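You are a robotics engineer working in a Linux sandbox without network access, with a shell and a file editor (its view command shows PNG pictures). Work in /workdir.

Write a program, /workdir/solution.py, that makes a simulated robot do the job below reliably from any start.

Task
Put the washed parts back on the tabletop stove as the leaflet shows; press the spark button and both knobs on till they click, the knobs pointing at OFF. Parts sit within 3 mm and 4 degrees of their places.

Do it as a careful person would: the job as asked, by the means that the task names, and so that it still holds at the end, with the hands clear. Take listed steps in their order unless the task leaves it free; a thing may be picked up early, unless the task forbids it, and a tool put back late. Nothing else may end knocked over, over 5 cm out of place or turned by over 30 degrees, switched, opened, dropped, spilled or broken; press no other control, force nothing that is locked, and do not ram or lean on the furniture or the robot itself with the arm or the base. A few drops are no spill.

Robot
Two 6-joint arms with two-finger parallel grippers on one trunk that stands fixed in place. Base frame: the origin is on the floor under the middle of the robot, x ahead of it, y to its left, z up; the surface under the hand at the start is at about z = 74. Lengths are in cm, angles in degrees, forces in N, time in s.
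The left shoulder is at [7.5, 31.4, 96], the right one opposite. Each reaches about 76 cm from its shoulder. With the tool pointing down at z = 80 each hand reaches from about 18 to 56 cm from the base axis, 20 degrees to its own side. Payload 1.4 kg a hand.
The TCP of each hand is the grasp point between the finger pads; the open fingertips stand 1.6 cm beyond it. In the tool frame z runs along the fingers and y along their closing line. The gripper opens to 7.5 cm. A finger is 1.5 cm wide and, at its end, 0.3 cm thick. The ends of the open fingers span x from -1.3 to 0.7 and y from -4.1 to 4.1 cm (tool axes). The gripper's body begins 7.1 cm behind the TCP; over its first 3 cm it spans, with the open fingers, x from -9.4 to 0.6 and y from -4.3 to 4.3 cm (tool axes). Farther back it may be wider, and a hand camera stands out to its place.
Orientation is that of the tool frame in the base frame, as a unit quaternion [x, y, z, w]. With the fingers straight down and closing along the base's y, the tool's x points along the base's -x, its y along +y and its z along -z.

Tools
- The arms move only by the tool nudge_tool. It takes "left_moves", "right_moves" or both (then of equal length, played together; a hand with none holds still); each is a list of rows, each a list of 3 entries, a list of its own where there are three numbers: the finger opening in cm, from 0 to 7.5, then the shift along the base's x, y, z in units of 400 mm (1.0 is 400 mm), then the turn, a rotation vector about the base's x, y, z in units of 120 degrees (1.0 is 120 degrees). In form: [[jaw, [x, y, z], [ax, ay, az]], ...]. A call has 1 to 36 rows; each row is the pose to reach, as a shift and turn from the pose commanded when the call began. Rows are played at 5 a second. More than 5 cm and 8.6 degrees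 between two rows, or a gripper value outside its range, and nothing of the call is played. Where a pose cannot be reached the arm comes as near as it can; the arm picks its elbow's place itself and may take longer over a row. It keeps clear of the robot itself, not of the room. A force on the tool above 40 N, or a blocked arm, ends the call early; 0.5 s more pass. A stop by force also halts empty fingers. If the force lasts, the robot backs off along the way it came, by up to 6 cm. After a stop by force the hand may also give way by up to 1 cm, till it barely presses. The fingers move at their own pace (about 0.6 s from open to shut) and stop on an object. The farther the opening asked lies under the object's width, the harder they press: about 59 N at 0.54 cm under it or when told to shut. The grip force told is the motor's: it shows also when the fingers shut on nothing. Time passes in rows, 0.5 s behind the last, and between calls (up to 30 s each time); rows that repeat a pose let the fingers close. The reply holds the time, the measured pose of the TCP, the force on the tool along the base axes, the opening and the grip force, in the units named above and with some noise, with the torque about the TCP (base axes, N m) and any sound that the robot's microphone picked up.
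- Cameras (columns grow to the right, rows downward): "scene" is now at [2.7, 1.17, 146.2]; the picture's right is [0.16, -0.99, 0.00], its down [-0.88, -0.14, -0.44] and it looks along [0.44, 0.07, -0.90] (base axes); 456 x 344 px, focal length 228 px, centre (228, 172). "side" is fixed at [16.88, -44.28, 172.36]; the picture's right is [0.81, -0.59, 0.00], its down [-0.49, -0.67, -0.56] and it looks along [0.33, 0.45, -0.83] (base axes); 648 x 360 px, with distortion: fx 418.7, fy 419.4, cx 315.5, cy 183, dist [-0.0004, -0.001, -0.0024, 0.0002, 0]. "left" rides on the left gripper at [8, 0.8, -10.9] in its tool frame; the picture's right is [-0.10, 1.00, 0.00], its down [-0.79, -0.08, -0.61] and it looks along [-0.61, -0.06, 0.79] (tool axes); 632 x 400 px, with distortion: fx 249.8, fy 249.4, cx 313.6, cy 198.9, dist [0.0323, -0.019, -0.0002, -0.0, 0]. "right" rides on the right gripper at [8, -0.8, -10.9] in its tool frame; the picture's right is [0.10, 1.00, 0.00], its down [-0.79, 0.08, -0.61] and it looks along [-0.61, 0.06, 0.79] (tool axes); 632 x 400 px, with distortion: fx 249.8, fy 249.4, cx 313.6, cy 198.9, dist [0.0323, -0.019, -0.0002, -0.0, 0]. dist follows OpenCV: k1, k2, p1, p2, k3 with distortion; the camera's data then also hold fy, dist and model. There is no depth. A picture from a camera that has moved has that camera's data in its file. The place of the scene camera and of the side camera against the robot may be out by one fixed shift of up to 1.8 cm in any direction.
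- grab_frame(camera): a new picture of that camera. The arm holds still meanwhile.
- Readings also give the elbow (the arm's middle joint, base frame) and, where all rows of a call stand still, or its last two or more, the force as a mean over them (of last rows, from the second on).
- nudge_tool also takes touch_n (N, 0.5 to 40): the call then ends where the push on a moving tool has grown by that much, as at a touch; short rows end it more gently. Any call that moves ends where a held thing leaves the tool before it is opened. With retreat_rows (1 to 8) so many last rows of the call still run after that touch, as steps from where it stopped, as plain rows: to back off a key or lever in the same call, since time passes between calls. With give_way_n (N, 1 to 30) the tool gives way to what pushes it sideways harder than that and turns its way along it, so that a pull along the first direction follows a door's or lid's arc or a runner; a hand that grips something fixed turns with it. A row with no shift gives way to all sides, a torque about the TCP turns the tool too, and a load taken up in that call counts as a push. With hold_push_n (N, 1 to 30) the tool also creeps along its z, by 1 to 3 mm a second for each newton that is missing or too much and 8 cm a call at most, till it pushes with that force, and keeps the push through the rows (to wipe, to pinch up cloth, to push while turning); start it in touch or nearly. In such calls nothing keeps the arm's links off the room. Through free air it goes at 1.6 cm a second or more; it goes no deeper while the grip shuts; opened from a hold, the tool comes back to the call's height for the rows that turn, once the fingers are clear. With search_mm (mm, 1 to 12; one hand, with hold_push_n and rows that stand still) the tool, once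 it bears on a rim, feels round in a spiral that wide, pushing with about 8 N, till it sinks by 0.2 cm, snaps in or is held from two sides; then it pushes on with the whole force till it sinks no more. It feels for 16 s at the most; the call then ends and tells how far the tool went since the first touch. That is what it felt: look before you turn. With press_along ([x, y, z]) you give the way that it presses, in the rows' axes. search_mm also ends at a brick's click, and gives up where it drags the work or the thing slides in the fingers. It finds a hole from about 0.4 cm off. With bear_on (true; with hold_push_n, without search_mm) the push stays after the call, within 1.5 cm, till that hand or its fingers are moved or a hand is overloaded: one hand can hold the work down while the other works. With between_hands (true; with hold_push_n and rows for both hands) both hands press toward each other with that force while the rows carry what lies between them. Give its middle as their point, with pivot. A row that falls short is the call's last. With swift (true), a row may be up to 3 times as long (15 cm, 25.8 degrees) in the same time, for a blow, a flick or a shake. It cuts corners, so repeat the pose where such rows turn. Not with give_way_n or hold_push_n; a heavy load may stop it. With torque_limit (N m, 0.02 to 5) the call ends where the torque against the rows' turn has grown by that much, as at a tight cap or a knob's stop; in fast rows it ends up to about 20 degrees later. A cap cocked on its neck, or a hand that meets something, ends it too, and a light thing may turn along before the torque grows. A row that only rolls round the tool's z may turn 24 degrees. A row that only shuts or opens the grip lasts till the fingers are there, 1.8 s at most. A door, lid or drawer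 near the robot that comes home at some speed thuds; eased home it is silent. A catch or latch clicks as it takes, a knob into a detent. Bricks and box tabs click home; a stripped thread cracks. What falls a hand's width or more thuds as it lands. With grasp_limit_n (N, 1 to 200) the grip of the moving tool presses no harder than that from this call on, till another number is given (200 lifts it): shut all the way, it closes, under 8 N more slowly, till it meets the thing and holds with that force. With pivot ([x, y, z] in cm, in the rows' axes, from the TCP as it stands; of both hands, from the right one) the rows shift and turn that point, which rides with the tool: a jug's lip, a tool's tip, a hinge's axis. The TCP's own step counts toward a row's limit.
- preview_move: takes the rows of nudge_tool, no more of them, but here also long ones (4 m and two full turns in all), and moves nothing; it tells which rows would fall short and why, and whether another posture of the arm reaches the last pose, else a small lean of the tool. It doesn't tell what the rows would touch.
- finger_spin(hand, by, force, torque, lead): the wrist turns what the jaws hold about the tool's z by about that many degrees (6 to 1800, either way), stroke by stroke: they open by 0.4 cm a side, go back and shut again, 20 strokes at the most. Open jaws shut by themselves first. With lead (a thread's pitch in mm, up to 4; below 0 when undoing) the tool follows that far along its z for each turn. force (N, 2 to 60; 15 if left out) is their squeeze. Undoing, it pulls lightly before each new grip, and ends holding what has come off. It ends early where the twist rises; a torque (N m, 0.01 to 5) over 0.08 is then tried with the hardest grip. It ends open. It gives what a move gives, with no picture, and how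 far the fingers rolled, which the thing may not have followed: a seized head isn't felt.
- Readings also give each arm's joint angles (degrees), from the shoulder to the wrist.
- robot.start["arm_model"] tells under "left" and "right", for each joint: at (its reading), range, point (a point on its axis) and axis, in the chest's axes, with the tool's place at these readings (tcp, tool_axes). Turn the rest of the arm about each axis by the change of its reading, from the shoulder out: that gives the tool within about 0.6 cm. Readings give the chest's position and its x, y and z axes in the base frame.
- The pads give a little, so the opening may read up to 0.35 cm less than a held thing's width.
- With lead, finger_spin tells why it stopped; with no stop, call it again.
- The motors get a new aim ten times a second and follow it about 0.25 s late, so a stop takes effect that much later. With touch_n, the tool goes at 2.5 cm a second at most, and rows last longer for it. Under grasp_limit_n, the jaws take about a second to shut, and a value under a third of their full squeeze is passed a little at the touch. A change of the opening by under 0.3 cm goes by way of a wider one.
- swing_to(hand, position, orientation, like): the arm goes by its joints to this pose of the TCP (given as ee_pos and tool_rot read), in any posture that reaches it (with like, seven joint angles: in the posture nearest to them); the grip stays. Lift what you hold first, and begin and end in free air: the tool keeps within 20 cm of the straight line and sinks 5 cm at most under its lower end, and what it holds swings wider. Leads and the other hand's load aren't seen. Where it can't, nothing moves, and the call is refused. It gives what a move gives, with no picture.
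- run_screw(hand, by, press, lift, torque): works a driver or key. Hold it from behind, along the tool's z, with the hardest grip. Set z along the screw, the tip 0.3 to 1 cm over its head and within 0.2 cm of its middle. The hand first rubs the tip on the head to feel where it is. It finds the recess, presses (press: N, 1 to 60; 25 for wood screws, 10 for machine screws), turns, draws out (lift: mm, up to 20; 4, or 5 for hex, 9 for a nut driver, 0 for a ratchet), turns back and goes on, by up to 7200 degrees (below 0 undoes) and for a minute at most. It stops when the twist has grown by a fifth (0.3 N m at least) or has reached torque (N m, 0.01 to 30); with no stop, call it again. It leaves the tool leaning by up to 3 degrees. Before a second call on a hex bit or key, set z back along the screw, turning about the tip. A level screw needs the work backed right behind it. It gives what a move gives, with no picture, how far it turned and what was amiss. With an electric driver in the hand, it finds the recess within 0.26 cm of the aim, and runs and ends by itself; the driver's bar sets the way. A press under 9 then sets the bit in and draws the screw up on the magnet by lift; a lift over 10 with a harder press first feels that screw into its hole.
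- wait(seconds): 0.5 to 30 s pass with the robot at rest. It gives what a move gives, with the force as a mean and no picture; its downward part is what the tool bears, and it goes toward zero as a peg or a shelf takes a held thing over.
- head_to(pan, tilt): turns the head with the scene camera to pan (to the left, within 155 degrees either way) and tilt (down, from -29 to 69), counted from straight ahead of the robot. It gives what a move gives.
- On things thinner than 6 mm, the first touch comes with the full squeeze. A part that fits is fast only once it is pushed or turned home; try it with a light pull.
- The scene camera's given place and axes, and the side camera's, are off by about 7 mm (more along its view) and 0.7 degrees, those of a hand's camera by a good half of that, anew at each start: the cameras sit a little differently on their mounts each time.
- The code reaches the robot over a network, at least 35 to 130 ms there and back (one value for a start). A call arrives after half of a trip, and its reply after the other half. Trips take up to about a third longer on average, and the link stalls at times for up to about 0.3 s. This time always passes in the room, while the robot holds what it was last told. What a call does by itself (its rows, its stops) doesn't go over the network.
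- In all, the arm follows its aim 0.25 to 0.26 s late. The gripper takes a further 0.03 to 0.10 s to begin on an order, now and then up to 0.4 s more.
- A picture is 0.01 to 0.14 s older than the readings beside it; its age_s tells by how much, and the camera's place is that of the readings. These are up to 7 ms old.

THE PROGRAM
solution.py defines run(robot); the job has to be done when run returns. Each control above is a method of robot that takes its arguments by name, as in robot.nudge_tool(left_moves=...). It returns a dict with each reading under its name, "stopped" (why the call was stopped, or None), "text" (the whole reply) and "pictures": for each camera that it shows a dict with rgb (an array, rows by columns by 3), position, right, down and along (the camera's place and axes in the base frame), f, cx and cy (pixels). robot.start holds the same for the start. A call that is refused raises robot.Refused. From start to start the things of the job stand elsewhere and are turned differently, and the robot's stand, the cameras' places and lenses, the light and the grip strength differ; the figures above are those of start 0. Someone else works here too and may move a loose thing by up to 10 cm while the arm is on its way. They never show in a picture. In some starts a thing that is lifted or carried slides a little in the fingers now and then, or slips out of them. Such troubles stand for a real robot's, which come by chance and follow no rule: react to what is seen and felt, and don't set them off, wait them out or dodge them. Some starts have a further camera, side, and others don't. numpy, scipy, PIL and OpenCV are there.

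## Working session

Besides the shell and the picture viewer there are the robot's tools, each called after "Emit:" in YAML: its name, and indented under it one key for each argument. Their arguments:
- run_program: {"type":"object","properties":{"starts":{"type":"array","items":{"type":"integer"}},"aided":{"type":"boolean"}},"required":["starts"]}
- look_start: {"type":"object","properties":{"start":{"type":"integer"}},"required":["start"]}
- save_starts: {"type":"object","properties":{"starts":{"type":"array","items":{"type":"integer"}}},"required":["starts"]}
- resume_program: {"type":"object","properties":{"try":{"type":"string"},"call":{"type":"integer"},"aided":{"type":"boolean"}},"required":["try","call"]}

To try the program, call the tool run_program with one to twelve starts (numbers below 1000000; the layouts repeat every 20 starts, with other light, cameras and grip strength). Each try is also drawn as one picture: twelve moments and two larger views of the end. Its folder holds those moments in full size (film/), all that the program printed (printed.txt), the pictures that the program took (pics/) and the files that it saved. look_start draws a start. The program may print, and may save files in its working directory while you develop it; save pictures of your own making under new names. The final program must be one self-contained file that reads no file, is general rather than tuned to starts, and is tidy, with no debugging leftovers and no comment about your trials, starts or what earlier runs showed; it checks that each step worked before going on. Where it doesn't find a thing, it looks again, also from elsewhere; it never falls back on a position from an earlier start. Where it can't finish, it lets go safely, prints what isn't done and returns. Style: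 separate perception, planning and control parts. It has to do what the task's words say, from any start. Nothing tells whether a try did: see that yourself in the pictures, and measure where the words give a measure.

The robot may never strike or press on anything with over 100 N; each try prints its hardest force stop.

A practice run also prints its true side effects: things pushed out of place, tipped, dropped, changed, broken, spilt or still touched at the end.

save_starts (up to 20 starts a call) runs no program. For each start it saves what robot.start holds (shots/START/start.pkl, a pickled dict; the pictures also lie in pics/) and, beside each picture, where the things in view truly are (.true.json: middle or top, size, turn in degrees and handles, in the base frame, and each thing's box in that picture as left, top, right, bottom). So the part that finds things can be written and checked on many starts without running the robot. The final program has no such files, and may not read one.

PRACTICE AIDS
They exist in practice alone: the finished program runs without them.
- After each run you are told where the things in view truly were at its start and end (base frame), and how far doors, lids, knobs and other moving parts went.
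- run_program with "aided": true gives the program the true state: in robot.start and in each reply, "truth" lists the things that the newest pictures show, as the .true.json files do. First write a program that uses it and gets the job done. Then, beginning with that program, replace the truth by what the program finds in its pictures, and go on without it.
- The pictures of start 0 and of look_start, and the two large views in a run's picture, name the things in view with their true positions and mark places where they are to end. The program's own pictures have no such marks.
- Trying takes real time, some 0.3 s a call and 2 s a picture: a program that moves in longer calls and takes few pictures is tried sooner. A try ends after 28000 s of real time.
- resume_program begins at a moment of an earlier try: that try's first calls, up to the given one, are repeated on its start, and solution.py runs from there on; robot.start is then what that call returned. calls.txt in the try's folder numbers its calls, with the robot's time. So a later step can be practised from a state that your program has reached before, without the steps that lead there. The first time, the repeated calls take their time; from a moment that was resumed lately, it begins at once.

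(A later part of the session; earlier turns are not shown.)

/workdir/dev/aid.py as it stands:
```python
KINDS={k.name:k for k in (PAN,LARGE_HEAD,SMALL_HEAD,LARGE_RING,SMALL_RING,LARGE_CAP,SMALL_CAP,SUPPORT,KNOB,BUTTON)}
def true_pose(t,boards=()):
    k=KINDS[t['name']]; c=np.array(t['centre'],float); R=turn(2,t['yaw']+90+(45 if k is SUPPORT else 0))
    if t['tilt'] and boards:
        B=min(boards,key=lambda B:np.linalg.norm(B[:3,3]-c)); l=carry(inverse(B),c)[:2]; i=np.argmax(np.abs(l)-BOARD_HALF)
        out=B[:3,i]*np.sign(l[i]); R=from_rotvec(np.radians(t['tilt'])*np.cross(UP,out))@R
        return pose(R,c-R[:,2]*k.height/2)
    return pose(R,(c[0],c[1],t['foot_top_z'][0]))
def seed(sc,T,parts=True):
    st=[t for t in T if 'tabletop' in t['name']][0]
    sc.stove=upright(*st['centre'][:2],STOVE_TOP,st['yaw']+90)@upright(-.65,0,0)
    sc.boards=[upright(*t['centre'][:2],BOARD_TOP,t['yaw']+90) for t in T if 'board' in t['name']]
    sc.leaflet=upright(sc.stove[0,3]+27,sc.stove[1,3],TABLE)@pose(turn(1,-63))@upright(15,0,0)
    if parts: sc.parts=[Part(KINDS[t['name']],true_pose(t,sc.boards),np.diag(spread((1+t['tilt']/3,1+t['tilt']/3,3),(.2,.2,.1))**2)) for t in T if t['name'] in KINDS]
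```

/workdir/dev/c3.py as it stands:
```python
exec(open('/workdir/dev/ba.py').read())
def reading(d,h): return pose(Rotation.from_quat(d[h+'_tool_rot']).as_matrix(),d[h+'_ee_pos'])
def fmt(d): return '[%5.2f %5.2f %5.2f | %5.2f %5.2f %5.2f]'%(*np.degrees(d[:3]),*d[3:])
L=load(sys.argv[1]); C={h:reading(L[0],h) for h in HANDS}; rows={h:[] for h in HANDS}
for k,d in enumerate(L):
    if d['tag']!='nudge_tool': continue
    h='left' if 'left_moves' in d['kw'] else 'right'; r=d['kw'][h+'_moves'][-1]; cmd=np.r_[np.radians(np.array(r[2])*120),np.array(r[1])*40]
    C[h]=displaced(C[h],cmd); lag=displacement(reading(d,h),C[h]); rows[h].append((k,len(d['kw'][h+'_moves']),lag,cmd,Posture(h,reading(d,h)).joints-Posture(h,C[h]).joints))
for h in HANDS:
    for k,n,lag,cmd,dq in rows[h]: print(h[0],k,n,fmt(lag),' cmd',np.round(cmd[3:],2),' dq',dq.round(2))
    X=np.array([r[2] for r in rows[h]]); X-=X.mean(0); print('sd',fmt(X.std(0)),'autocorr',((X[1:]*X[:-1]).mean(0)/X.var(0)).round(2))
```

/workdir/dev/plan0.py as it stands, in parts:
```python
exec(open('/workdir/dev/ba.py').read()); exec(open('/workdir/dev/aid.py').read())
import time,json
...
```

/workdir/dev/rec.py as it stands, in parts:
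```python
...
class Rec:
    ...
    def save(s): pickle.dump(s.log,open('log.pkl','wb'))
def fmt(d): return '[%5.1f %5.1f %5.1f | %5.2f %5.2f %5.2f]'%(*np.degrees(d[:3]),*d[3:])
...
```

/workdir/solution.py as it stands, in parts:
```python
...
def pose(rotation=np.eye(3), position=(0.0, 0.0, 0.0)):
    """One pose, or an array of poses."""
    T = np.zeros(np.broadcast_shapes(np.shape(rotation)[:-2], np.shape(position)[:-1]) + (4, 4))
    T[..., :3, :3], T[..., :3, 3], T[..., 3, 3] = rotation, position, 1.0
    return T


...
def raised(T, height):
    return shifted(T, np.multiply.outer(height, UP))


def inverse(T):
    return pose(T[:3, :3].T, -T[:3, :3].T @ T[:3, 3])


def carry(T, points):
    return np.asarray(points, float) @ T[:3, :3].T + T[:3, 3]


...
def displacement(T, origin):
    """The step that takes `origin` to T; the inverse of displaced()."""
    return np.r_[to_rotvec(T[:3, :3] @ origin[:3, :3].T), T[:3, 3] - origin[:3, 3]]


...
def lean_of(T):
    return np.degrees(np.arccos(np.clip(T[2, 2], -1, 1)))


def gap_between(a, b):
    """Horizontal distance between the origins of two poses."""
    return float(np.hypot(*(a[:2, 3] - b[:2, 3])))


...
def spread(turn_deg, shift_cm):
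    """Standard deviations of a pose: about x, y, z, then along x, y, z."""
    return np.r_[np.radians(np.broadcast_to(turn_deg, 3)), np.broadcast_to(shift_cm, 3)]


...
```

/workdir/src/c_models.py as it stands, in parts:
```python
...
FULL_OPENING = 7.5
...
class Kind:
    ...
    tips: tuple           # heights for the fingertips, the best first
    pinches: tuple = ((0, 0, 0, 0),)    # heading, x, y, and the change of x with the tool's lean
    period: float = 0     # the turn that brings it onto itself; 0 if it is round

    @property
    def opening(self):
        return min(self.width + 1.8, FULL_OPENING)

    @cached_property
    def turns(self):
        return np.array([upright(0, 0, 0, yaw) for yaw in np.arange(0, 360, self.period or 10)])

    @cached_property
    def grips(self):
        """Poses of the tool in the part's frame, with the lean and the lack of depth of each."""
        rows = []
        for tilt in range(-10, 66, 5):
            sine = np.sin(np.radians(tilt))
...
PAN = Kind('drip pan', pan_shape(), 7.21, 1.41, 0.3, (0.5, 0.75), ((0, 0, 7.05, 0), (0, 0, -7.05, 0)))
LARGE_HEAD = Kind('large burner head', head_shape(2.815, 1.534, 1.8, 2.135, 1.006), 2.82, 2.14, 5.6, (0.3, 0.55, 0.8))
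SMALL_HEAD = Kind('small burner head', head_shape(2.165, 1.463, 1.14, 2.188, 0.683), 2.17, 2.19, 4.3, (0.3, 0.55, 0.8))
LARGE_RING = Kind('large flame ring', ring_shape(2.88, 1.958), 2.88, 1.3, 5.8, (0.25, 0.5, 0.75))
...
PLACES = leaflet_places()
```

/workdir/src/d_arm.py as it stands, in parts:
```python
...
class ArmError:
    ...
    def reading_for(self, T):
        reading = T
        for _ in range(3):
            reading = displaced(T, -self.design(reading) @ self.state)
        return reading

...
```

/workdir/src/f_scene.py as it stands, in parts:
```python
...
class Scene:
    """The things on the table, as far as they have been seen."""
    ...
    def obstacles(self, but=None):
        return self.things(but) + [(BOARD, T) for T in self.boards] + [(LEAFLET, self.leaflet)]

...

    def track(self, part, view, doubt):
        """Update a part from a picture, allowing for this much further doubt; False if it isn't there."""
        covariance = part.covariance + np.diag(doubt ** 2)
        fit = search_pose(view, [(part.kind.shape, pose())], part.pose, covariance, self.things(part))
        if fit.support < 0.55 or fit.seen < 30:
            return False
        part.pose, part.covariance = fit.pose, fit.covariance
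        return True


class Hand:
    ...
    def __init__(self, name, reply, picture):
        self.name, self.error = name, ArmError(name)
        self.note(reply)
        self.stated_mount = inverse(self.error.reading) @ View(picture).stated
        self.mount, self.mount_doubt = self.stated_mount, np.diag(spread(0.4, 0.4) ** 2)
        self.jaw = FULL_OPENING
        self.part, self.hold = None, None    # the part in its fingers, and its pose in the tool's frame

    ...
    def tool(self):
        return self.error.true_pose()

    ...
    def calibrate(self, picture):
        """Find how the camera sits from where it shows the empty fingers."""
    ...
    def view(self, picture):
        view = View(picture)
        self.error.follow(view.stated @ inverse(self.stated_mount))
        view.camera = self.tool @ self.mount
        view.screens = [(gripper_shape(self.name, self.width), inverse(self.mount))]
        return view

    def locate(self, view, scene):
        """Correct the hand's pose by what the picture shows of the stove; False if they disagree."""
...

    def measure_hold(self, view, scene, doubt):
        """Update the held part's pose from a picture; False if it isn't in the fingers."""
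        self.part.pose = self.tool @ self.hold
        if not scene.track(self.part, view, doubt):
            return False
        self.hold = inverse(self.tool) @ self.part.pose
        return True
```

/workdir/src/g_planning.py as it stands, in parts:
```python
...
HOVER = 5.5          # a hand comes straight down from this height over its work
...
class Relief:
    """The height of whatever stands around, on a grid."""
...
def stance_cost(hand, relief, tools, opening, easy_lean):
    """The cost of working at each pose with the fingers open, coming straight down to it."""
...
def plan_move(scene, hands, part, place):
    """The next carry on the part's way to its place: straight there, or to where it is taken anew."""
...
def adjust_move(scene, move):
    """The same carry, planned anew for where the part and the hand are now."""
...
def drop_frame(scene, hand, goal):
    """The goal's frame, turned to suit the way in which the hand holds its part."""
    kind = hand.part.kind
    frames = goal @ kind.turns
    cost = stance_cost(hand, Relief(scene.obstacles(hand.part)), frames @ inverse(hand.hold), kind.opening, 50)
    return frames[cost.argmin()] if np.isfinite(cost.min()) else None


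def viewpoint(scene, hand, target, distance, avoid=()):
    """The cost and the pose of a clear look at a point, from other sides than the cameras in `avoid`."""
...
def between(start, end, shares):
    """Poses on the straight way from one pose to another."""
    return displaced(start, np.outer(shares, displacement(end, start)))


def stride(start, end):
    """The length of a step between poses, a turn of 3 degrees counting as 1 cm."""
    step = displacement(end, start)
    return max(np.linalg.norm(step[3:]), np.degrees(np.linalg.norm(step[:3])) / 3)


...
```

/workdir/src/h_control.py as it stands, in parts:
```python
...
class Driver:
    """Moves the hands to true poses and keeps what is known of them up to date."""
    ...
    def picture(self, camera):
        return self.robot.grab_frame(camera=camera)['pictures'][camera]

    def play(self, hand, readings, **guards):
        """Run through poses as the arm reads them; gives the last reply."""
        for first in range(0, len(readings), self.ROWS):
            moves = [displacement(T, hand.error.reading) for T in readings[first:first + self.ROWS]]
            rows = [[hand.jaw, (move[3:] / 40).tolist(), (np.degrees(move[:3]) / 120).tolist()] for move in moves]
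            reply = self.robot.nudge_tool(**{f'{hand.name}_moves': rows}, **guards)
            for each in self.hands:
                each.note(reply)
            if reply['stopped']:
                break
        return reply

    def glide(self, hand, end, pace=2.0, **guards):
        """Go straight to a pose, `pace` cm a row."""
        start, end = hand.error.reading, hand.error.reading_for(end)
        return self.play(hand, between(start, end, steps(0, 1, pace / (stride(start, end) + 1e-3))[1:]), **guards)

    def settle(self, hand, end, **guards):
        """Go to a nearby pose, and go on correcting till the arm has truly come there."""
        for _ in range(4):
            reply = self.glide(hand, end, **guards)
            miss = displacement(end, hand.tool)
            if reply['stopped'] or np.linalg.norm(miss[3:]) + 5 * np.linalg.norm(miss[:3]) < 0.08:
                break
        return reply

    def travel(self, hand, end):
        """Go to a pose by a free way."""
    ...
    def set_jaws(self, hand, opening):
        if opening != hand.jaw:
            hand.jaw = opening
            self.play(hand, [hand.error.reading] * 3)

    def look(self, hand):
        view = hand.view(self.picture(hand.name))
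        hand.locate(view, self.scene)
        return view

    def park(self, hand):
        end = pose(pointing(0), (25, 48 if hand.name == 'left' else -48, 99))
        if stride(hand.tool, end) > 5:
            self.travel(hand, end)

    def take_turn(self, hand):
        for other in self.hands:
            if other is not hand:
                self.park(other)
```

View /workdir/start0/pics/000_scene.png

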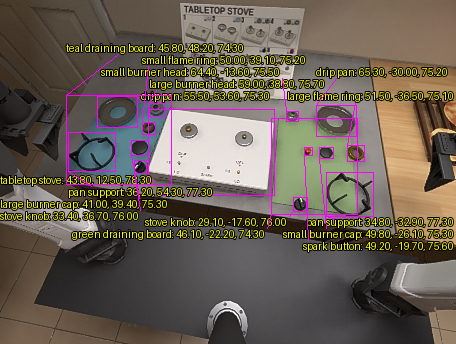

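```bash
cd /workdir && python dev/c3.py 005_start14 | cut -c1-170; cat runs/005_start14/printed.txt | cut -c1-220 | sed -n 1,60p
```

```text
l 3 15 [ 0.24  0.07  0.11 |  0.00 -0.04  0.02]  cmd [-4.87 33.47  0.11]  dq [-0.18 -0.12  0.09 -0.06  0.23 -0.29]
l 4 16 [-0.10  0.12  0.04 |  0.00  0.01 -0.03]  cmd [ 14.35 -35.37  -1.23]  dq [ 0.08  0.05  0.    0.01 -0.15  0.01]
l 6 7 [ 0.06 -0.31  0.02 | -0.06  0.02  0.11]  cmd [ 2.86 -3.27 -9.63]  dq [-0.06 -0.53  0.61 -0.35  0.16 -0.09]
l 8 15 [ 0.27  0.06  0.29 |  0.03 -0.03 -0.05]  cmd [-1.17  5.73  0.79]  dq [-0.09  0.3  -0.33  0.17  0.24 -0.37]
l 10 16 [-0.24 -0.40  0.05 |  0.02 -0.03  0.06]  cmd [-16.35  33.27  10.23]  dq [ 0.18 -0.15 -0.04  0.01 -0.43  0.13]
l 19 3 [-0.23 -0.05 -0.06 |  0.04 -0.01  0.05]  cmd [0. 0. 0.]  dq [ 0.05  0.15 -0.27  0.23 -0.22  0.11]
l 20 13 [ 0.18 -0.42 -0.06 |  0.05  0.10  0.09]  cmd [ 23.77   3.16 -17.15]  dq [ 0.08 -0.45  0.62 -0.63 -0.05  0.14]
l 22 4 [ 0.19  0.09 -0.21 |  0.02  0.01  0.06]  cmd [ 0.19 -0.25 -3.53]  dq [-0.08  0.05 -0.26  0.19  0.21  0.14]
l 24 1 [ 0.14  0.06 -0.13 |  0.05  0.04  0.04]  cmd [ 0.1   0.11 -0.63]  dq [-0.05  0.21 -0.53  0.3   0.15  0.08]
l 25 3 [ 0.17 -0.12  0.02 | -0.04  0.03  0.18]  cmd [-0.08 -0.03 -1.22]  dq [ 0.02 -0.52  0.59 -0.25  0.09 -0.  ]
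l 27 1 [ 0.27 -0.02  0.07 | -0.00 -0.02  0.07]  cmd [ 0.04  0.11 -0.13]  dq [-0.09 -0.37  0.53 -0.3   0.23 -0.15]
l 28 1 [ 0.49 -0.31  0.21 |  0.04  0.02  0.05]  cmd [-0.07  0.03  0.08]  dq [-0.08 -0.72  1.22 -1.02  0.28 -0.29]
l 29 1 [ 0.34 -0.05  0.42 |  0.03  0.05  0.00]  cmd [-0.03  0.    0.08]  dq [-0.03 -0.25  0.43 -0.39  0.27 -0.44]
l 30 3 [ 0.34 -0.05  0.00 |  0.06  0.03  0.02]  cmd [0. 0. 0.]  dq [-0.09 -0.13  0.15 -0.23  0.27 -0.09]
l 31 3 [ 0.14  0.23  0.00 | -0.20 -0.09 -0.31]  cmd [0.03 0.   2.5 ]  dq [-0.05 -0.49  1.65 -1.04  0.24 -0.06]
l 33 13 [ 0.36 -0.24  0.29 |  0.03  0.07 -0.01]  cmd [  0.41 -26.74   9.16]  dq [-0.02 -0.21  0.38 -0.36  0.39 -0.31]
l 35 3 [ 0.38 -0.24 -0.13 |  0.07  0.15 -0.10]  cmd [-0.47 -0.29 -4.34]  dq [ 0.03 -0.04  0.26 -0.41  0.41  0.16]
l 36 1 [ 0.37 -0.20 -0.29 |  0.13  0.19 -0.04]  cmd [-0.01 -0.08  0.04]  dq [ 0.08  0.12 -0.17 -0.1   0.4   0.37]
l 37 1 [ 0.48 -0.07  0.01 |  0.02  0.21 -0.15]  cmd [-0.07 -0.04 -0.06]  dq [ 0.09  0.05  0.26 -0.32  0.49  0.08]
l 38 1 [ 0.56 -0.21  0.20 |  0.02  0.19 -0.15]  cmd [ 0.13 -0.01  0.16]  dq [ 0.04 -0.1   0.5  -0.53  0.58 -0.15]
l 40 1 [ 0.74 -0.25  0.22 |  0.05  0.19 -0.18]  cmd [-0.08 -0.09  0.08]  dq [-0.01 -0.05  0.46 -0.57  0.77 -0.23]
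l 41 1 [ 0.55 -0.42  0.16 |  0.03  0.12 -0.15]  cmd [ 0.03 -0.01  0.06]  dq [-0.05 -0.34  0.89 -0.9   0.6  -0.2 ]
l 42 1 [ 0.31 -0.25  0.20 |  0.07  0.18 -0.09]  cmd [ 0.02  0.07 -0.03]  dq [ 0.12 -0.08  0.3  -0.44  0.34 -0.08]
l 43 1 [ 0.51 -0.08  0.03 | -0.02  0.16 -0.12]  cmd [-0.07  0.03 -0.12]  dq [ 0.01 -0.08  0.41 -0.36  0.51 -0.02]
l 45 1 [ 0.45 -0.22  0.02 |  0.06  0.18 -0.08]  cmd [0.08 0.01 0.08]  dq [ 0.06 -0.06  0.26 -0.37  0.48  0.04]
l 47 5 [ 0.45 -0.37 -0.13 |  0.06  0.17 -0.05]  cmd [-0.11  0.02 -1.34]  dq [ 0.03 -0.24  0.5  -0.57  0.5   0.17]
l 49 3 [ 0.34 -0.14 -0.02 | -0.12  0.18 -0.16]  cmd [0. 0. 0.]  dq [ 0.08 -0.4   1.1  -0.79  0.36  0.1 ]
l 50 4 [ 0.34 -0.14 -0.14 | -0.01  0.14 -0.17]  cmd [0.06 0.02 5.49]  dq [ 0.03 -0.2   0.74 -0.64  0.36  0.16]
l 52 15 [ 0.13 -0.14  0.23 | -0.10 -0.01 -0.05]  cmd [-23.77  23.65  10.88]  dq [ 0.12 -0.34  0.45 -0.3   0.02 -0.11]
l 92 3 [ 0.25 -0.25  0.11 | -0.14 -0.02 -0.01]  cmd [0. 0. 0.]  dq [ 0.12 -0.58  0.6  -0.37  0.04  0.01]
l 93 17 [-0.01 -0.37 -0.08 |  0.08  0.04  0.04]  cmd [ 34.7  -13.74 -17.12]  dq [ 0.05 -0.43  0.8  -0.74 -0.07  0.11]
l 95 2 [-0.07  0.05  0.02 | -0.01 -0.00 -0.08]  cmd [-0.24 -0.08 -2.72]  dq [ 0.02  0.11 -0.04 -0.01 -0.06 -0.02]
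l 97 1 [-0.03  0.11 -0.00 |  0.03  0.03  0.10]  cmd [ 0.17 -0.03 -0.39]  dq [ 0.04  0.32 -0.86  0.66 -0.03  0.03]
l 98 1 [-0.05  0.24 -0.09 |  0.02  0.01  0.09]  cmd [ 0.02 -0.05 -0.18]  dq [ 0.02  0.47 -1.17  0.93 -0.06  0.1 ]
l 99 5 [-0.06 -0.13 -0.17 |  0.00  0.03  0.10]  cmd [-0.02  0.   -2.16]  dq [ 0.06 -0.26  0.3  -0.17 -0.14  0.2 ]
l 101 1 [-0.13 -0.32  0.21 |  0.04  0.06  0.10]  cmd [-0.11 -0.03 -0.1 ]  dq [ 0.11 -0.4   0.6  -0.52 -0.12 -0.14]
l 102 1 [-0.20  0.08  0.32 | -0.05  0.08 -0.06]  cmd [ 0.04 -0.02  0.04]  dq [ 0.16  0.04  0.05  0.01 -0.14 -0.21]
l 103 1 [ 0.11  0.12  0.16 | -0.05  0.02 -0.08]  cmd [ 0.09 -0.03  0.15]  dq [-0.02  0.03  0.11 -0.04  0.16 -0.14]
l 104 1 [-0.01 -0.25  0.18 |  0.05 -0.01  0.07]  cmd [0.07 0.07 0.13]  dq [-0.   -0.29  0.44 -0.41  0.02 -0.18]
l 105 3 [ 0.01  0.20  0.07 | -0.06 -0.01 -0.05]  cmd [0. 0. 0.]  dq [-0.01  0.12 -0.13  0.21  0.05 -0.07]
l 106 3 [ 0.01  0.31  0.07 | -0.12  0.02 -0.23]  cmd [0.03 0.01 2.5 ]  dq [ 0.02  0.19  0.13 -0.    0.05 -0.04]
l 108 10 [ 0.04  0.27  0.07 | -0.11  0.08 -0.08]  cmd [-10.6  -16.74   9.81]  dq [ 0.07 -0.    0.17  0.1  -0.03 -0.01]
l 110 2 [-0.26 -0.03  0.16 | -0.18 -0.04  0.09]  cmd [-0.02  0.07 -3.75]  dq [-0.02 -0.51  0.65 -0.25 -0.18 -0.25]
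l 111 1 [-0.21 -0.10  0.29 | -0.12 -0.05  0.02]  cmd [ 0.17  0.05 -0.19]  dq [-0.04 -0.38  0.6  -0.39 -0.08 -0.37]
l 112 1 [-0.29 -0.10  0.40 | -0.09 -0.05 -0.06]  cmd [-0.09  0.03  0.05]  dq [-0.01 -0.28  0.63 -0.53 -0.13 -0.45]
l 113 1 [-0.27  0.02  0.14 | -0.08  0.05  0.02]  cmd [-0.01  0.02  0.09]  dq [ 0.13 -0.26  0.38 -0.18 -0.25 -0.07]
l 115 1 [-0.05  0.24  0.17 | -0.10  0.06  0.04]  cmd [-0.1  -0.11 -0.07]  dq [ 0.08 -0.07  0.01  0.28 -0.09 -0.12]
l 116 1 [ 0.11  0.25  0.08 | -0.04  0.06  0.01]  cmd [ 0.12 -0.1   0.05]  dq [ 0.05  0.11 -0.23  0.4   0.04 -0.02]
l 117 1 [ 0.24  0.22  0.02 | -0.08  0.01  0.00]  cmd [-0.07 -0.01 -0.01]  dq [-0.08  0.07 -0.15  0.36  0.19 -0.06]
l 118 1 [ 0.12  0.20  0.14 | -0.16  0.07 -0.21]  cmd [0.06 0.05 0.06]  dq [ 0.01 -0.04  0.54 -0.28  0.1  -0.11]
l 120 6 [ 0.02  0.06  0.16 | -0.13  0.04  0.06]  cmd [-0.05  0.01 -1.6 ]  dq [ 0.   -0.28  0.32  0.02  0.05 -0.15]
l 122 3 [ 0.04  0.05  0.05 |  0.00 -0.01  0.01]  cmd [0. 0. 0.]  dq [-0.02  0.06 -0.14  0.14  0.04 -0.06]
l 123 4 [ 0.04  0.17  0.16 | -0.03 -0.00 -0.12]  cmd [0.08 0.03 5.48]  dq [-0.02  0.15  0.01  0.01  0.04 -0.17]
l 125 17 [-0.25 -0.26  0.14 |  0.06 -0.06  0.05]  cmd [-24.27  30.67   9.76]  dq [ 0.06 -0.01 -0.15  0.11 -0.36 -0.08]
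sd [ 0.25  0.20  0.15 |  0.07  0.08  0.10] autocorr [0.76 0.31 0.38 0.36 0.72 0.32]
r 11 20 [ 0.07  0.06  0.35 |  0.04  0.12  0.00]  cmd [10.35 46.06 -1.37]  dq [ 0.04  0.4  -0.68  0.25  0.17 -0.28]
r 13 18 [ 0.12  0.21  0.01 | -0.07 -0.03 -0.09]  cmd [-3.41  7.09 -9.24]  dq [-0.02 -0.21  0.5  -0.32  0.24 -0.03]
r 15 5 [-0.30 -0.02  0.33 | -0.07 -0.02  0.00]  cmd [ 4.67 -9.24  1.06]  dq [ 0.14  0.02 -0.01  0.2  -0.22 -0.2 ]
r 17 20 [ 0.25  0.03  0.16 | -0.00 -0.02 -0.12]  cmd [-13.07 -43.61   8.64]  dq [-0.15  0.14  0.14 -0.13  0.21 -0.3 ]
r 18 2 [ 0.20 -0.06  0.19 |  0.06 -0.01 -0.08]  cmd [-1.32 -4.53  1.01]  dq [-0.03  0.16 -0.02 -0.08  0.2  -0.22]
r 53 3 [ 0.20 -0.06  0.19 | -0.04 -0.04 -0.08]  cmd [0. 0. 0.]  dq [-0.2   0.03  0.13 -0.09  0.2  -0.38]
r 54 17 [-0.14 -0.46 -0.03 |  0.10  0.12  0.12]  cmd [ 30.33  20.11 -16.84]  dq [ 0.18 -0.43  0.53 -0.56 -0.19  0.19]
r 56 4 [-0.27 -0.13 -0.05 |  0.01  0.02  0.19]  cmd [-0.11 -0.24 -3.63]  dq [ 0.1  -0.27  0.11  0.05 -0.29  0.13]
r 58 1 [-0.03  0.34 -0.09 | -0.07  0.01  0.05]  cmd [ 0.14 -0.05 -0.76]  dq [ 0.02  0.31 -0.69  0.73 -0.02  0.11]
r 59 1 [ 0.15  0.37 -0.20 | -0.13 -0.02 -0.13]  cmd [-0.01 -0.05  0.12]  dq [-0.08  0.2  -0.08  0.23  0.16  0.14]
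r 60 1 [-0.06  0.10  0.03 | -0.06  0.04 -0.11]  cmd [0.08 0.03 0.2 ]  dq [ 0.06  0.03  0.21 -0.14 -0.05  0.03]
r 61 1 [-0.07 -0.17  0.16 |  0.01  0.02 -0.07]  cmd [-0.09  0.02 -0.02]  dq [ 0.05 -0.2   0.54 -0.5  -0.07 -0.11]
r 62 3 [-0.15  0.15  0.42 |  0.07  0.07  0.07]  cmd [-0.06  0.02 -1.25]  dq [ 0.13  0.48 -1.11  0.8  -0.11 -0.3 ]
r 64 1 [-0.11 -0.00  0.53 |  0.00 -0.03  0.03]  cmd [ 0.05  0.17 -0.13]  dq [ 0.03 -0.05  0.03  0.03 -0.07 -0.51]
r 65 3 [-0.13  0.12  0.28 |  0.08 -0.02  0.06]  cmd [0. 0. 0.]  dq [ 0.03  0.45 -1.01  0.69 -0.1  -0.26]
r 66 3 [-0.06  0.37  0.18 | -0.11  0.07 -0.31]  cmd [ 0.  -0.   2.5]  dq [ 0.1   0.37  0.   -0.01 -0.03 -0.08]
r 68 14 [ 0.15  0.51 -0.21 | -0.16 -0.02 -0.06]  cmd [-12.74  28.73   9.56]  dq [-0.06 -0.05  0.23  0.1   0.44  0.19]
r 70 3 [ 0.08  0.72 -0.00 | -0.24 -0.02 -0.12]  cmd [-0.21 -0.55 -4.68]  dq [-0.02  0.07  0.13  0.29  0.55  0.04]
r 71 1 [ 0.13  0.64  0.23 | -0.26 -0.01 -0.21]  cmd [ 0.05 -0.07  0.05]  dq [ 0.03 -0.06  0.57 -0.12  0.54 -0.15]
r 72 1 [ 0.20  0.57  0.06 | -0.17  0.08 -0.10]  cmd [ 0.03 -0.02  0.09]  dq [ 0.03  0.19 -0.16  0.25  0.53  0.02]
r 73 1 [ 0.12  0.49  0.01 | -0.23  0.10 -0.20]  cmd [-0.09 -0.12 -0.14]  dq [ 0.12  0.13  0.21 -0.06  0.41  0.15]
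r 75 1 [ 0.31  0.33  0.46 | -0.22  0.10 -0.10]  cmd [0.11 0.57 0.4 ]  dq [ 0.12 -0.26  0.7  -0.39  0.48 -0.29]
r 76 1 [ 0.21  0.50  0.48 | -0.07  0.09 -0.03]  cmd [-0.1  -0.15 -0.2 ]  dq [-0.01  0.31 -0.53  0.46  0.53 -0.44]
r 77 1 [ 0.05  0.75  0.20 | -0.17  0.01 -0.29]  cmd [-0.09 -0.05 -0.08]  dq [-0.04  0.45 -0.17  0.26  0.56 -0.18]
r 78 1 [ 0.10  0.66  0.07 | -0.19  0.06 -0.30]  cmd [0.11 0.09 0.29]  dq [0.02 0.34 0.03 0.05 0.52 0.  ]
r 80 1 [ 0.12  0.62 -0.18 | -0.18  0.12 -0.09]  cmd [0.02 0.18 0.04]  dq [ 0.06  0.41 -0.56  0.53  0.48  0.29]
r 81 1 [-0.03  0.60 -0.06 | -0.24  0.05 -0.23]  cmd [-0.11 -0.2  -0.25]  dq [0.09 0.26 0.04 0.16 0.37 0.19]
r 82 1 [ 0.02  0.50 -0.03 | -0.11  0.02 -0.11]  cmd [0.08 0.08 0.17]  dq [-0.01  0.32 -0.36  0.4   0.35  0.05]
r 83 1 [-0.08  0.38  0.13 | -0.12  0.03 -0.12]  cmd [-0.12 -0.01 -0.15]  dq [ 0.05  0.28 -0.23  0.29  0.2  -0.06]
r 85 5 [-0.05  0.36  0.39 | -0.10  0.05  0.06]  cmd [ 0.03  0.21 -1.22]  dq [ 0.07  0.22 -0.55  0.64  0.24 -0.3 ]
r 87 3 [-0.03  0.38 -0.02 | -0.13  0.05 -0.14]  cmd [0. 0. 0.]  dq [ 0.07  0.27 -0.2   0.23  0.22  0.11]
r 88 4 [ 0.32  0.06 -0.02 | -0.01  0.15 -0.04]  cmd [ 0.03 -0.03  5.5 ]  dq [ 0.04  0.07 -0.06 -0.18  0.27  0.09]
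r 90 20 [ 0.17 -0.13  0.16 | -0.01  0.04  0.00]  cmd [-15.78 -44.36   9.52]  dq [-0.04 -0.11  0.07 -0.01  0.21 -0.2 ]
r 91 2 [ 0.06 -0.07 -0.11 | -0.01  0.05  0.02]  cmd [-1.65 -4.44  0.95]  dq [-0.   -0.09  0.03  0.04  0.09  0.11]
r 126 3 [-0.06  0.05 -0.11 | -0.01  0.02  0.02]  cmd [0. 0. 0.]  dq [ 0.04 -0.03 -0.01  0.04 -0.07  0.15]
r 127 20 [ 0.03  0.12  0.34 | -0.05  0.02  0.03]  cmd [ 36.08  27.13 -15.44]  dq [-0.   -0.02 -0.07  0.19  0.2  -0.28]
r 128 2 [ 0.10 -0.18  0.16 |  0.00  0.04  0.05]  cmd [ 3.63  2.72 -1.52]  dq [ 0.01 -0.36  0.65 -0.5   0.13 -0.1 ]
r 130 2 [-0.12 -0.03  0.13 | -0.09  0.04  0.01]  cmd [ 0.19  0.09 -2.77]  dq [ 0.09 -0.33  0.64 -0.31 -0.09 -0.1 ]
r 132 1 [-0.25 -0.30  0.07 | -0.09  0.08  0.02]  cmd [ 0.2  -0.14 -0.63]  dq [ 0.18 -0.71  1.45 -0.99 -0.31 -0.06]
r 133 1 [-0.12 -0.08 -0.08 |  0.03  0.13  0.04]  cmd [-0.08 -0.08 -0.12]  dq [ 0.17  0.12 -0.3   0.14 -0.24  0.15]
r 134 1 [-0.10  0.36 -0.25 | -0.12  0.06 -0.20]  cmd [-0.12 -0.05 -0.02]  dq [ 0.12  0.28 -0.23  0.32 -0.21  0.3 ]
r 135 1 [-0.04  0.26 -0.07 |  0.00  0.08 -0.06]  cmd [0.17 0.07 0.28]  dq [ 0.08  0.52 -0.99  0.73 -0.08  0.14]
r 136 5 [ 0.02  0.02  0.07 |  0.03  0.07  0.17]  cmd [-0.14  0.   -2.34]  dq [ 0.06  0.04 -0.49  0.47  0.02  0.  ]
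r 138 1 [ 0.26 -0.06  0.24 | -0.02  0.02  0.03]  cmd [ 0.06  0.05 -0.08]  dq [-0.07 -0.24  0.46 -0.32  0.37 -0.14]
r 139 1 [ 0.14 -0.23  0.08 |  0.04  0.07  0.08]  cmd [-0.07  0.02  0.05]  dq [ 0.03 -0.21  0.34 -0.37  0.1   0.  ]
r 140 1 [ 0.01 -0.16 -0.05 |  0.02 -0.01 -0.05]  cmd [-0.08  0.05 -0.03]  dq [ 0.   -0.12  0.4  -0.45 -0.05  0.03]
r 141 1 [-0.14 -0.10 -0.20 |  0.02 -0.02 -0.10]  cmd [0.02 0.07 0.13]  dq [ 0.04  0.03  0.19 -0.29 -0.26  0.12]
r 142 3 [-0.03  0.01 -0.16 | -0.02 -0.04 -0.14]  cmd [0. 0. 0.]  dq [-0.01  0.03  0.27 -0.27 -0.1   0.11]
r 143 3 [-0.18  0.26 -0.08 | -0.19 -0.01 -0.25]  cmd [ 0.   -0.01  2.5 ]  dq [ 0.07 -0.16  0.81 -0.36 -0.18  0.06]
sd [ 0.15  0.30  0.19 |  0.09  0.05  0.12] autocorr [0.36 0.79 0.44 0.62 0.29 0.35]
   calib left sup 0.99 [ -0.3  -0.1   0.1 |  0.49 -0.28  0.26]
   calib right sup 0.97 [ -0.4  -0.3   0.1 |  0.43 -0.25  0.09]
   calib left sup 0.98 [ -0.0   0.0  -0.0 |  0.00 -0.01  0.00]
   pic 5 left locate sup 0.98 seen 1234 [ -0.1   1.0   0.6 |  0.00  0.12 -0.15] 
   calib left sup 0.96 [ -0.0  -0.0   0.0 |  0.00 -0.00  0.00]
   pic 7 left locate sup 0.95 seen 1400 [  0.1  -0.1   0.1 |  0.16  0.01 -0.03] 
   calib left sup 0.99 [  0.0  -0.0   0.0 |  0.00  0.00  0.00]
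   pic 9 left locate sup 0.95 seen 1215 [  0.1   0.2  -0.1 | -0.05 -0.09 -0.03] 
   calib right sup 0.98 [ -0.0  -0.0  -0.0 |  0.00 -0.01  0.00]
   pic 12 right locate sup 0.99 seen 1228 [ -0.3   1.1   0.7 |  0.24 -0.16 -0.11] 
   calib right sup 0.91 [ -0.0  -0.0  -0.0 |  0.00 -0.00  0.00]
   pic 14 right locate sup 0.98 seen 1032 [  0.0   0.3  -0.2 | -0.05 -0.07 -0.30] 
   calib right sup 0.91 [ -0.0   0.0   0.0 | -0.01 -0.00 -0.00]
   pic 16 right locate sup 0.97 seen 1431 [ -0.1   0.1  -0.1 |  0.03 -0.04 -0.03] 
left drip pan left cost 0.1 lean 0 direct
   pic 21 left locate sup 0.00 seen 0 [  0.0   0.0   0.0 |  0.00  0.00  0.00] 
     track drip pan sup 0.91 seen 1270 [  0.1  -0.2   0.0 |  0.19 -0.12  0.13] sd [  0.1   0.2   3.2 |  0.01  0.00  0.02] 
     TRUTH [55.6, 48.9, 75.3] -90.0 0 [74.6, 76.0] est [55.79 48.78 74.73] lean 0.2
   pic 23 left locate sup 0.00 seen 0 [  0.0   0.0   0.0 |  0.00  0.00  0.00] 
     track drip pan sup 0.88 seen 1346 [  0.1  -0.1  -0.1 |  0.08  0.03  0.03] sd [  0.1   0.1   3.2 |  0.01  0.00  0.01] 
     TRUTH [55.6, 48.9, 75.3] -90.0 0 [74.6, 76.0] est [55.86 48.81 74.75] lean 0.3
   call 25 left {'touch_n': 10} F [0.1, 0.6, 1.2] w 2.08 stopped: None []
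   pic 26 left locate sup 0.00 seen 0 [  0.0   0.0   0.0 |  0.00  0.00  0.00] 
     track drip pan sup 0.87 seen 1396 [ -0.0   0.1  -0.0 | -0.06  0.05 -0.02] sd [  0.1   0.1   3.2 |  0.01  0.00  0.01] 
     TRUTH [55.6, 48.9, 75.3] -90.0 0 [74.6, 76.0] est [55.8  48.86 74.73] lean 0.3
  at pick [  0.1  -0.1   0.0 | -0.05 -0.11  0.13]
  width 0.35 52.2 [-1.47 -0.82  0.3 ]
   pic 32 left locate sup 0.00 seen 0 [  0.0   0.0   0.0 |  0.00  0.00  0.00] 
     track drip pan sup 0.87 seen 1331 [  0.2   0.1   2.3 |  0.11  0.33  0.07] sd [  0.1   0.1   2.6 |  0.04  0.02  0.04] 
     TRUTH [55.5, 49.0, 77.3] -88.0 1 [76.5, 78.1] est [55.6 49.  76.9] lean 0.4
  hold vs plan [  0.3  -0.1   2.1 |  0.09  0.27  0.07] width 0.35
   pic 34 left locate sup 0.88 seen 505 [  0.0  -0.1   0.0 | -0.07  0.07 -0.03] 
     track drip pan sup 0.86 seen 1330 [ -0.1  -0.1  -1.1 |  0.04 -0.04 -0.08] sd [  0.1   0.1   2.3 |  0.00  0.01  0.01] 
   pic 39 left locate sup 0.91 seen 518 [  0.0   0.0   0.0 |  0.03  0.11 -0.12] 
     track drip pan sup 0.84 seen 1323 [  0.2   0.0  -0.0 | -0.00  0.01  0.00] sd [  0.1   0.1   2.4 |  0.00  0.01  0.01] 
     TRUTH [49.1, 17.6, 82.5] -158.0 0 [81.7, 83.3] est [49.11 17.6  81.81] lean 0.2
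  over goal [  0.2  -0.0   0.0 |  0.09  0.09 -0.10]
   pic 44 left locate sup 0.90 seen 542 [  0.0   0.0  -0.0 | -0.00 -0.01 -0.01] 
     track drip pan sup 0.84 seen 1322 [  0.0   0.0  -0.0 | -0.00 -0.00 -0.01] sd [  0.1   0.1   2.4 |  0.00  0.01  0.01] 
     TRUTH [48.9, 17.5, 82.5] -158.0 1 [81.7, 83.3] est [48.92 17.5  81.82] lean 0.3
  over goal [  0.1   0.3  -0.1 | -0.10 -0.01 -0.09]
   pic 46 left locate sup 0.91 seen 518 [  0.0   0.0  -0.0 |  0.01 -0.02  0.02] 
     track drip pan sup 0.83 seen 1322 [  0.0   0.0  -0.0 |  0.00  0.00 -0.00] sd [  0.1   0.1   2.5 |  0.00  0.01  0.01] 
     TRUTH [49.0, 17.5, 82.6] -158.0 0 [81.9, 83.4] est [49.09 17.49 81.95] lean 0.0
  over goal [  0.0  -0.0  -0.2 |  0.07 -0.02  0.04]
   call 47 left {'touch_n': 8} F [1.0, -1.7, -1.7] w 0.35 stopped: None []
  down (reading) [  0.1  -0.3  -0.1 | -0.04  0.01  0.07] [ 1.  -1.7 -1.7]
     TRUTH [48.9, 17.5, 81.4] -158.0 0 [80.7, 82.1] est [49.09 17.49 81.95] lean 0.0
   pic 51 left locate sup 0.92 seen 850 [ -0.0   0.0   0.0 | -0.02  0.01  0.02] 
     track drip pan sup 0.71 seen 1121 [ -0.1  -0.3   0.0 | -0.09 -0.01 -0.02] sd [  0.2   0.2   2.0 |  0.01  0.01  0.02] 
     TRUTH [48.9, 17.5, 81.3] -158.0 0 [80.6, 82.0] est [48.93 17.5  80.58] lean 0.3
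  placed [ -0.1  -0.3   0.0 | -0.09 -0.01 -0.02]
right drip pan right cost 0.2 lean 5 direct
   pic 55 right locate sup 0.96 seen 328 [  0.1   0.3  -0.1 | -0.03  0.14 -0.18] 
     track drip pan sup 0.89 seen 1346 [ -0.1  -0.1  -0.0 | -0.00 -0.13 -0.01] sd [  0.1   0.1   3.2 |  0.01  0.01  0.02] 
     TRUTH [58.5, -34.4, 75.3] -13.0 0 [74.6, 76.0] est [ 58.5  -34.53  74.59] lean 0.1
   pic 57 right locate sup 0.98 seen 185 [ -0.1   0.1   0.1 | -0.03  0.02 -0.05] 
     track drip pan sup 0.90 seen 1447 [ -0.0  -0.1  -0.0 | -0.03 -0.02 -0.01] sd [  0.1   0.1   3.2 |  0.01  0.00  0.01] 
     TRUTH [58.5, -34.4, 75.3] -13.0 0 [74.6, 76.0] est [ 58.47 -34.55  74.58] lean 0.2
   call 62 right {'touch_n': 10} F [-1.5, 0.2, 0.1] w 2.09 stopped: None []
```

```bash
cd /workdir && python - <<'E'
import re
def sub(f,a,b,n=1):
    s=open(f).read(); assert a in s,(f,a); open(f,'w').write(s.replace(a,b,n))
s=open('src/d_arm.py').read()
s=re.sub(r"CAMERA_MOUNT = \{.*?\n\}\n","",s,flags=re.S); open('src/d_arm.py','w').write(s)
sub('src/c_models.py','''    @cached_property
    def turns(self):''','''    def doubt(self, turn_deg, shift_cm):
        """A covariance of the part's pose; a round part needs none about its own axis."""
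        return np.diag(spread((turn_deg, turn_deg, 2 * turn_deg if self.period else 0.01), shift_cm) ** 2)

    @cached_property
    def turns(self):''')
sub('src/c_models.py','5.6, (0.3, 0.55, 0.8))','5.6, (0.4, 0.6, 0.8))')
sub('src/c_models.py','4.3, (0.3, 0.55, 0.8))','4.3, (0.4, 0.6, 0.8))')
sub('src/f_scene.py','''    def track(self, part, view, doubt):''','''    def track(self, part, view, turn_deg, shift_cm):''')
sub('src/f_scene.py','part.covariance + np.diag(doubt ** 2)','part.covariance + part.kind.doubt(turn_deg, shift_cm)')
sub('src/f_scene.py','def measure_hold(self, view, scene, doubt):','def measure_hold(self, view, scene, turn_deg, shift_cm):')
sub('src/f_scene.py','scene.track(self.part, view, doubt)','scene.track(self.part, view, turn_deg, shift_cm)')
sub('src/f_scene.py','''        self.jaw = FULL_OPENING
''','''        self.aim, self.jaw = self.error.reading, FULL_OPENING    # where the last order would bring it on average
''')
sub('src/g_planning.py','''    frames = goal @ kind.turns
    cost = stance_cost(hand, Relief(scene.obstacles(hand.part)), frames @ inverse(hand.hold), kind.opening, 50)
    return frames[cost.argmin()] if np.isfinite(cost.min()) else None''','''    relief = Relief(scene.obstacles(hand.part))
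    for lift in (0.0, 0.15, 0.3, 0.5):
        frames = raised(goal, lift) @ kind.turns
        cost = stance_cost(hand, relief, frames @ inverse(hand.hold), kind.opening, 50)
        if np.isfinite(cost.min()):
            return frames[cost.argmin()]
    return None''')
sub('src/h_control.py','''            moves = [displacement(T, hand.error.reading) for T in readings[first:first + self.ROWS]]
''','''            batch = readings[first:first + self.ROWS]
            moves = [displacement(T, hand.aim) for T in batch]
''')
sub('src/h_control.py','''            if reply['stopped']:
                break
        return reply

    def glide''','''            led = reply['stopped'] or {'hold_push_n', 'give_way_n'} & set(guards)
            hand.aim = between(batch[-1], hand.error.reading, [1.0 if led else 0.35])[0]
            if reply['stopped']:
                break
        return reply

    def glide''')
sub('src/h_control.py','start, end = hand.error.reading, hand.error.reading_for(end)','start, end = hand.aim, hand.error.reading_for(end)')
sub('src/h_control.py','''        for _ in range(4):
            reply = self.glide(hand, end, **guards)
            miss = displacement(end, hand.tool)
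            if reply['stopped'] or np.linalg.norm(miss[3:]) + 5 * np.linalg.norm(miss[:3]) < 0.08:
                break
        return reply
''','''        for _ in range(4):
            reply = self.glide(hand, end, **guards)
            if reply['stopped'] or stride(hand.tool, end) < 0.12:
                break
        return reply
''')
sub('src/h_control.py','[hand.error.reading] * 3','[hand.aim] * 3')
sub('dev/aid.py',"np.diag(spread((1+t['tilt']/3,1+t['tilt']/3,3),(.2,.2,.1))**2)","KINDS[t['name']].doubt(1+t['tilt']/3,(.2,.2,.1))")
E
cat > dev/x1.py <<'E'
def tr(part):
    c=[t for t in (REC.seen or []) if t['name']==part.kind.name]
    if c:
        t=min(c,key=lambda t:np.linalg.norm(np.array(t['centre'])-part.pose[:3,3])); print('     TRUTH',t['centre'],t['yaw'],t['tilt'],t['foot_top_z'],'est',part.pose[:3,3].round(2),'lean %.1f'%lean_of(part.pose))
def pick(d,sc,m):
    h,part,kind=m.hand,m.part,m.part.kind
    d.take_turn(h); h.jaw=kind.opening; d.travel(h,raised(m.pick,HOVER))
    sc.track(part,d.look(h),1,(.5,.5,.2)); tr(part)
    m=adjust_move(sc,m)
    d.travel(h,raised(m.pick,kind.height-kind.tips[0]+.8))
    sc.track(part,d.look(h),.3,.1)
    d.glide(h,m.pick,.5,touch_n=10)
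    sc.track(part,d.look(h),.3,.07); tr(part)
    print('  at pick',fmt(displacement(h.tool,m.pick)))
    if stride(h.tool,m.pick)>.2: d.settle(h,m.pick)
    part.pose=part.pose@m.turn; before=inverse(h.tool)@part.pose
    d.set_jaws(h,0.0); print('  width',h.width,REC.last[h.name+'_grip_force'],h.force)
    h.part,h.hold=part,before
    d.glide(h,raised(h.tool,2.5),1.0)
    h.measure_hold(d.look(h),sc,3,.3); tr(part)
    print('  hold vs plan',fmt(displacement(h.tool@h.hold,h.tool@inverse(m.grip))),'width',h.width)
    return m
def put(d,sc,m):
    h,part,kind=m.hand,m.part,m.part.kind
    goal=drop_frame(sc,h,m.goal); depth=m.place.depth if m.place else 0.3
    print('  lift %.2f'%(goal[2,3]-m.goal[2,3]))
    d.travel(h,raised(goal,HOVER if m.place else 2)@inverse(h.hold))
    h.measure_hold(d.look(h),sc,1,.15)
    d.glide(h,raised(goal,depth+.6)@inverse(h.hold),1.0)
    h.measure_hold(d.look(h),sc,.5,.04); tr(part)
    e=displacement(part.pose,raised(goal,depth+.6)); print('  over goal',fmt(e))
    d.settle(h,raised(goal,depth+.4)@inverse(h.hold))
    e=displacement(h.tool@h.hold,raised(goal,depth+.4)); print('  over goal',fmt(e))
    d.glide(h,raised(goal,-.1)@inverse(h.hold),.3,touch_n=8)
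    print('  down (reading)',fmt(displacement(h.tool@h.hold,goal)),h.force)
    if m.place and m.place.clicks:
        h.measure_hold(d.look(h),sc,.5,.1); tr(part)
        for f in (8,15,22,30):
            r=d.play(h,[h.aim]*6,hold_push_n=f,press_along=[0,0,-1]); print('  press',f,fmt(displacement(h.tool@h.hold,goal)),h.force)
            if 'click' in r['text']: break
    h.measure_hold(d.look(h),sc,.5,.1); tr(part)
    part.pose=goal; part.covariance=kind.doubt(2,(.15,.15,.2)); h.part=None
    d.set_jaws(h,kind.opening); d.glide(h,raised(h.tool,HOVER),1.5)
    sc.track(part,d.look(h),.1,.01); tr(part); print('  placed',fmt(displacement(part.pose,goal)))
    part.place=m.place
def run(robot):
    global REC
    REC=robot=Rec(robot)
    try:
        sc=Scene(); seed(sc,robot.start['truth']); d=Driver(robot,sc)
        for h in d.hands: h.calibrate(robot.start['pictures'][h.name]); d.park(h)
        for h in d.hands:
            d.take_turn(h); sg=1 if h.name=='left' else -1; seen=[]
            for tgt,dist in (((-2,4*sg,0),30),((-6,0,0),20),((-4,9*sg,0),20)):
                d.travel(h,viewpoint(sc,h,carry(sc.stove,tgt),dist,seen)[1]); p=d.picture(h.name); h.calibrate(p)
                v=h.view(p); h.locate(v,sc); seen.append(v.camera)
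        for place in PLACES:
            part=min([p for p in sc.parts if p.kind is place.kind and not p.place],key=lambda p:gap_between(p.pose,sc.goal(place)))
            for k in range(3):
                m=plan_move(sc,d.hands,part,place); print(place.name,m.hand.name,'cost %.1f'%m.cost,'lean %.0f'%(180-lean_of(m.pick)),'direct' if m.place else m.goal[:3,3])
                m=pick(d,sc,m); put(d,sc,m)
                if m.place: break
        for h in d.hands: d.park(h)
    except Exception: traceback.print_exc(file=__import__('sys').stdout)
    finally: robot.save()
E
cat src/*.py dev/aid.py dev/rec.py dev/x1.py > solution.py; python -c "import solution"
```

```text
(no output)
```

Emit:
run_program:
  starts: [14]
  aided: true

```text
start 14: the program ran to its end; ended at 88 s after 48 calls; force stops 0; side effects: none; picture: runs/006_start14/film.png
truly, at the start (base frame, cm): tabletop stove middle [45.7, 8.0, 78.3], turned -90.0 degrees; drip pan middle [55.6, 48.9, 75.3], turned -90.0 degrees; pan support middle [36.3, 48.9, 77.3], turned -90.0 degrees; large burner head middle [59.6, 34.2, 75.7], turned -90.0 degrees; large flame ring middle [50.8, -16.8, 75.2], turned -18.0 degrees; large burner cap middle [41.6, 34.2, 75.3], turned -90.0 degrees; drip pan middle [58.5, -34.4, 75.3], turned -13.0 degrees; pan support middle [34.7, -36.6, 77.3], turned 16.0 degrees; small burner head middle [64.9, -18.4, 75.5], turned -46.0 degrees; small flame ring middle [50.6, 34.2, 75.2], turned -90.0 degrees; small burner cap middle [41.6, -18.2, 75.3], turned -90.0 degrees; stove knob middle [28.9, 36.0, 76.0], turned 167.0 degrees; stove knob middle [34.4, -16.7, 76.0], turned 18.0 degrees; spark button middle [46.1, -25.4, 75.6], turned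 -90.0 degrees; green draining board middle [46.1, -27.2, 74.3], turned -90.0 degrees; teal draining board middle [46.1, 43.2, 74.3], turned -90.0 degrees
truly, at the end (base frame, cm): tabletop stove middle [45.7, 8.0, 78.3], turned -90.0 degrees; drip pan middle [49.0, 17.5, 81.3], turned -159.0 degrees; pan support middle [36.3, 48.9, 77.3], turned -90.0 degrees; large burner head middle [59.6, 34.2, 75.7], turned -90.0 degrees; large flame ring middle [50.8, -16.8, 75.2], turned -18.0 degrees; large burner cap middle [41.6, 34.2, 75.3], turned -90.0 degrees; drip pan middle [56.2, -26.0, 75.3], turned 3.0 degrees; pan support middle [34.7, -36.6, 77.3], turned 16.0 degrees; small burner head middle [64.9, -18.4, 75.5], turned -46.0 degrees; small flame ring middle [50.6, 34.2, 75.2], turned -90.0 degrees; small burner cap middle [41.6, -18.2, 75.3], turned -90.0 degrees; stove knob middle [28.9, 36.0, 76.0], turned 167.0 degrees; stove knob middle [34.4, -16.7, 76.0], turned 18.0 degrees; spark button middle [46.1, -25.4, 75.6], turned -90.0 degrees; green draining board middle [46.1, -27.2, 74.3], turned -90.0 degrees; teal draining board middle [46.1, 43.2, 74.3], turned -90.0 degrees
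02] 
     track drip pan sup 0.71 seen 1119 [ -0.2  -0.3  -0.0 |  0.04  0.03 -0.02] sd [  0.2   0.2   0.0 |  0.01  0.01  0.02] 
     TRUTH [49.0, 17.5, 81.3] -159.0 0 [80.6, 82.0] est [49.06 17.54 80.58] lean 0.3
  placed [ -0.2  -0.3  -0.0 |  0.04  0.03 -0.02]
right drip pan right cost 0.2 lean 5 direct
   pic 40 right locate sup 0.96 seen 333 [  0.1   0.2  -0.0 |  0.02  0.14 -0.11] 
     track drip pan sup 0.88 seen 1380 [  0.0  -0.1  -0.0 |  0.02 -0.12 -0.03] sd [  0.1   0.1   0.0 |  0.01  0.01  0.02] 
     TRUTH [58.5, -34.4, 75.3] -13.0 0 [74.6, 76.0] est [ 58.52 -34.52  74.57] lean 0.1
   pic 42 right locate sup 0.98 seen 175 [ -0.1   0.1   0.1 | -0.03  0.05 -0.11] 
     track drip pan sup 0.90 seen 1451 [ -0.1  -0.1  -0.0 | -0.02  0.00  0.02] sd [  0.1   0.1   0.0 |  0.01  0.00  0.01] 
   call 43 right {'touch_n': 10} F [-4.3, 0.7, 0.7] w 2.08 stopped: None []
   pic 44 right locate sup 0.99 seen 130 [ -0.0  -0.0   0.0 |  0.00 -0.01  0.01] 
     track drip pan sup 0.89 seen 1464 [  0.1  -0.0   0.0 |  0.03  0.00 -0.03] sd [  0.1   0.1   0.0 |  0.01  0.00  0.01] 
     TRUTH [58.5, -34.4, 75.3] -13.0 0 [74.6, 76.0] est [ 58.53 -34.52  74.56] lean 0.2
  at pick [  0.1   0.2  -0.1 | -0.12 -0.02  0.01]
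  width 0.19 51.8 [0.96 0.37 1.62]
   pic 47 right locate sup 0.97 seen 198 [ -0.0   0.0  -0.0 |  0.01 -0.01 -0.07] 
     track drip pan sup 0.91 seen 1394 [  0.2   0.2  -0.0 |  0.48  0.31 -0.06] sd [  0.1   0.1   0.0 |  0.01  0.01  0.01] 
     TRUTH [58.9, -34.1, 77.4] -7.0 1 [76.6, 78.2] est [ 58.95 -34.18  76.71] lean 0.3
  hold vs plan [  0.0   0.1   0.1 |  0.62  0.34 -0.05] width 0.19
  lift 0.00
   call 48 right {} F [-3.1, -1.9, -0.2] w 0.0 stopped: stopped in row 10 (right hand): the held thing left the tool; the commanded pose is now the measured one ['stopped in row 10 (right hand): the held thing left the tool; the commanded pose is now the measured one']
Traceback (most recent call last):
  File "solution.py", line 1388, in run
    m=pick(d,sc,m); put(d,sc,m)
                    ~~~^^^^^^^^
  File "solution.py", line 1354, in put
    d.travel(h,raised(goal,HOVER if m.place else 2)@inverse(h.hold))
    ~~~~~~~~^^^^^^^^^^^^^^^^^^^^^^^^^^^^^^^^^^^^^^^^^^^^^^^^^^^^^^^^
  File "solution.py", line 1253, in travel
    raise Mishap(f'the {hand.name} hand did not get through: {reply["stopped"]}')
<run_path>.Mishap: the right hand did not get through: stopped in row 10 (right hand): the held thing left the tool; the commanded pose is now the measured one
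```

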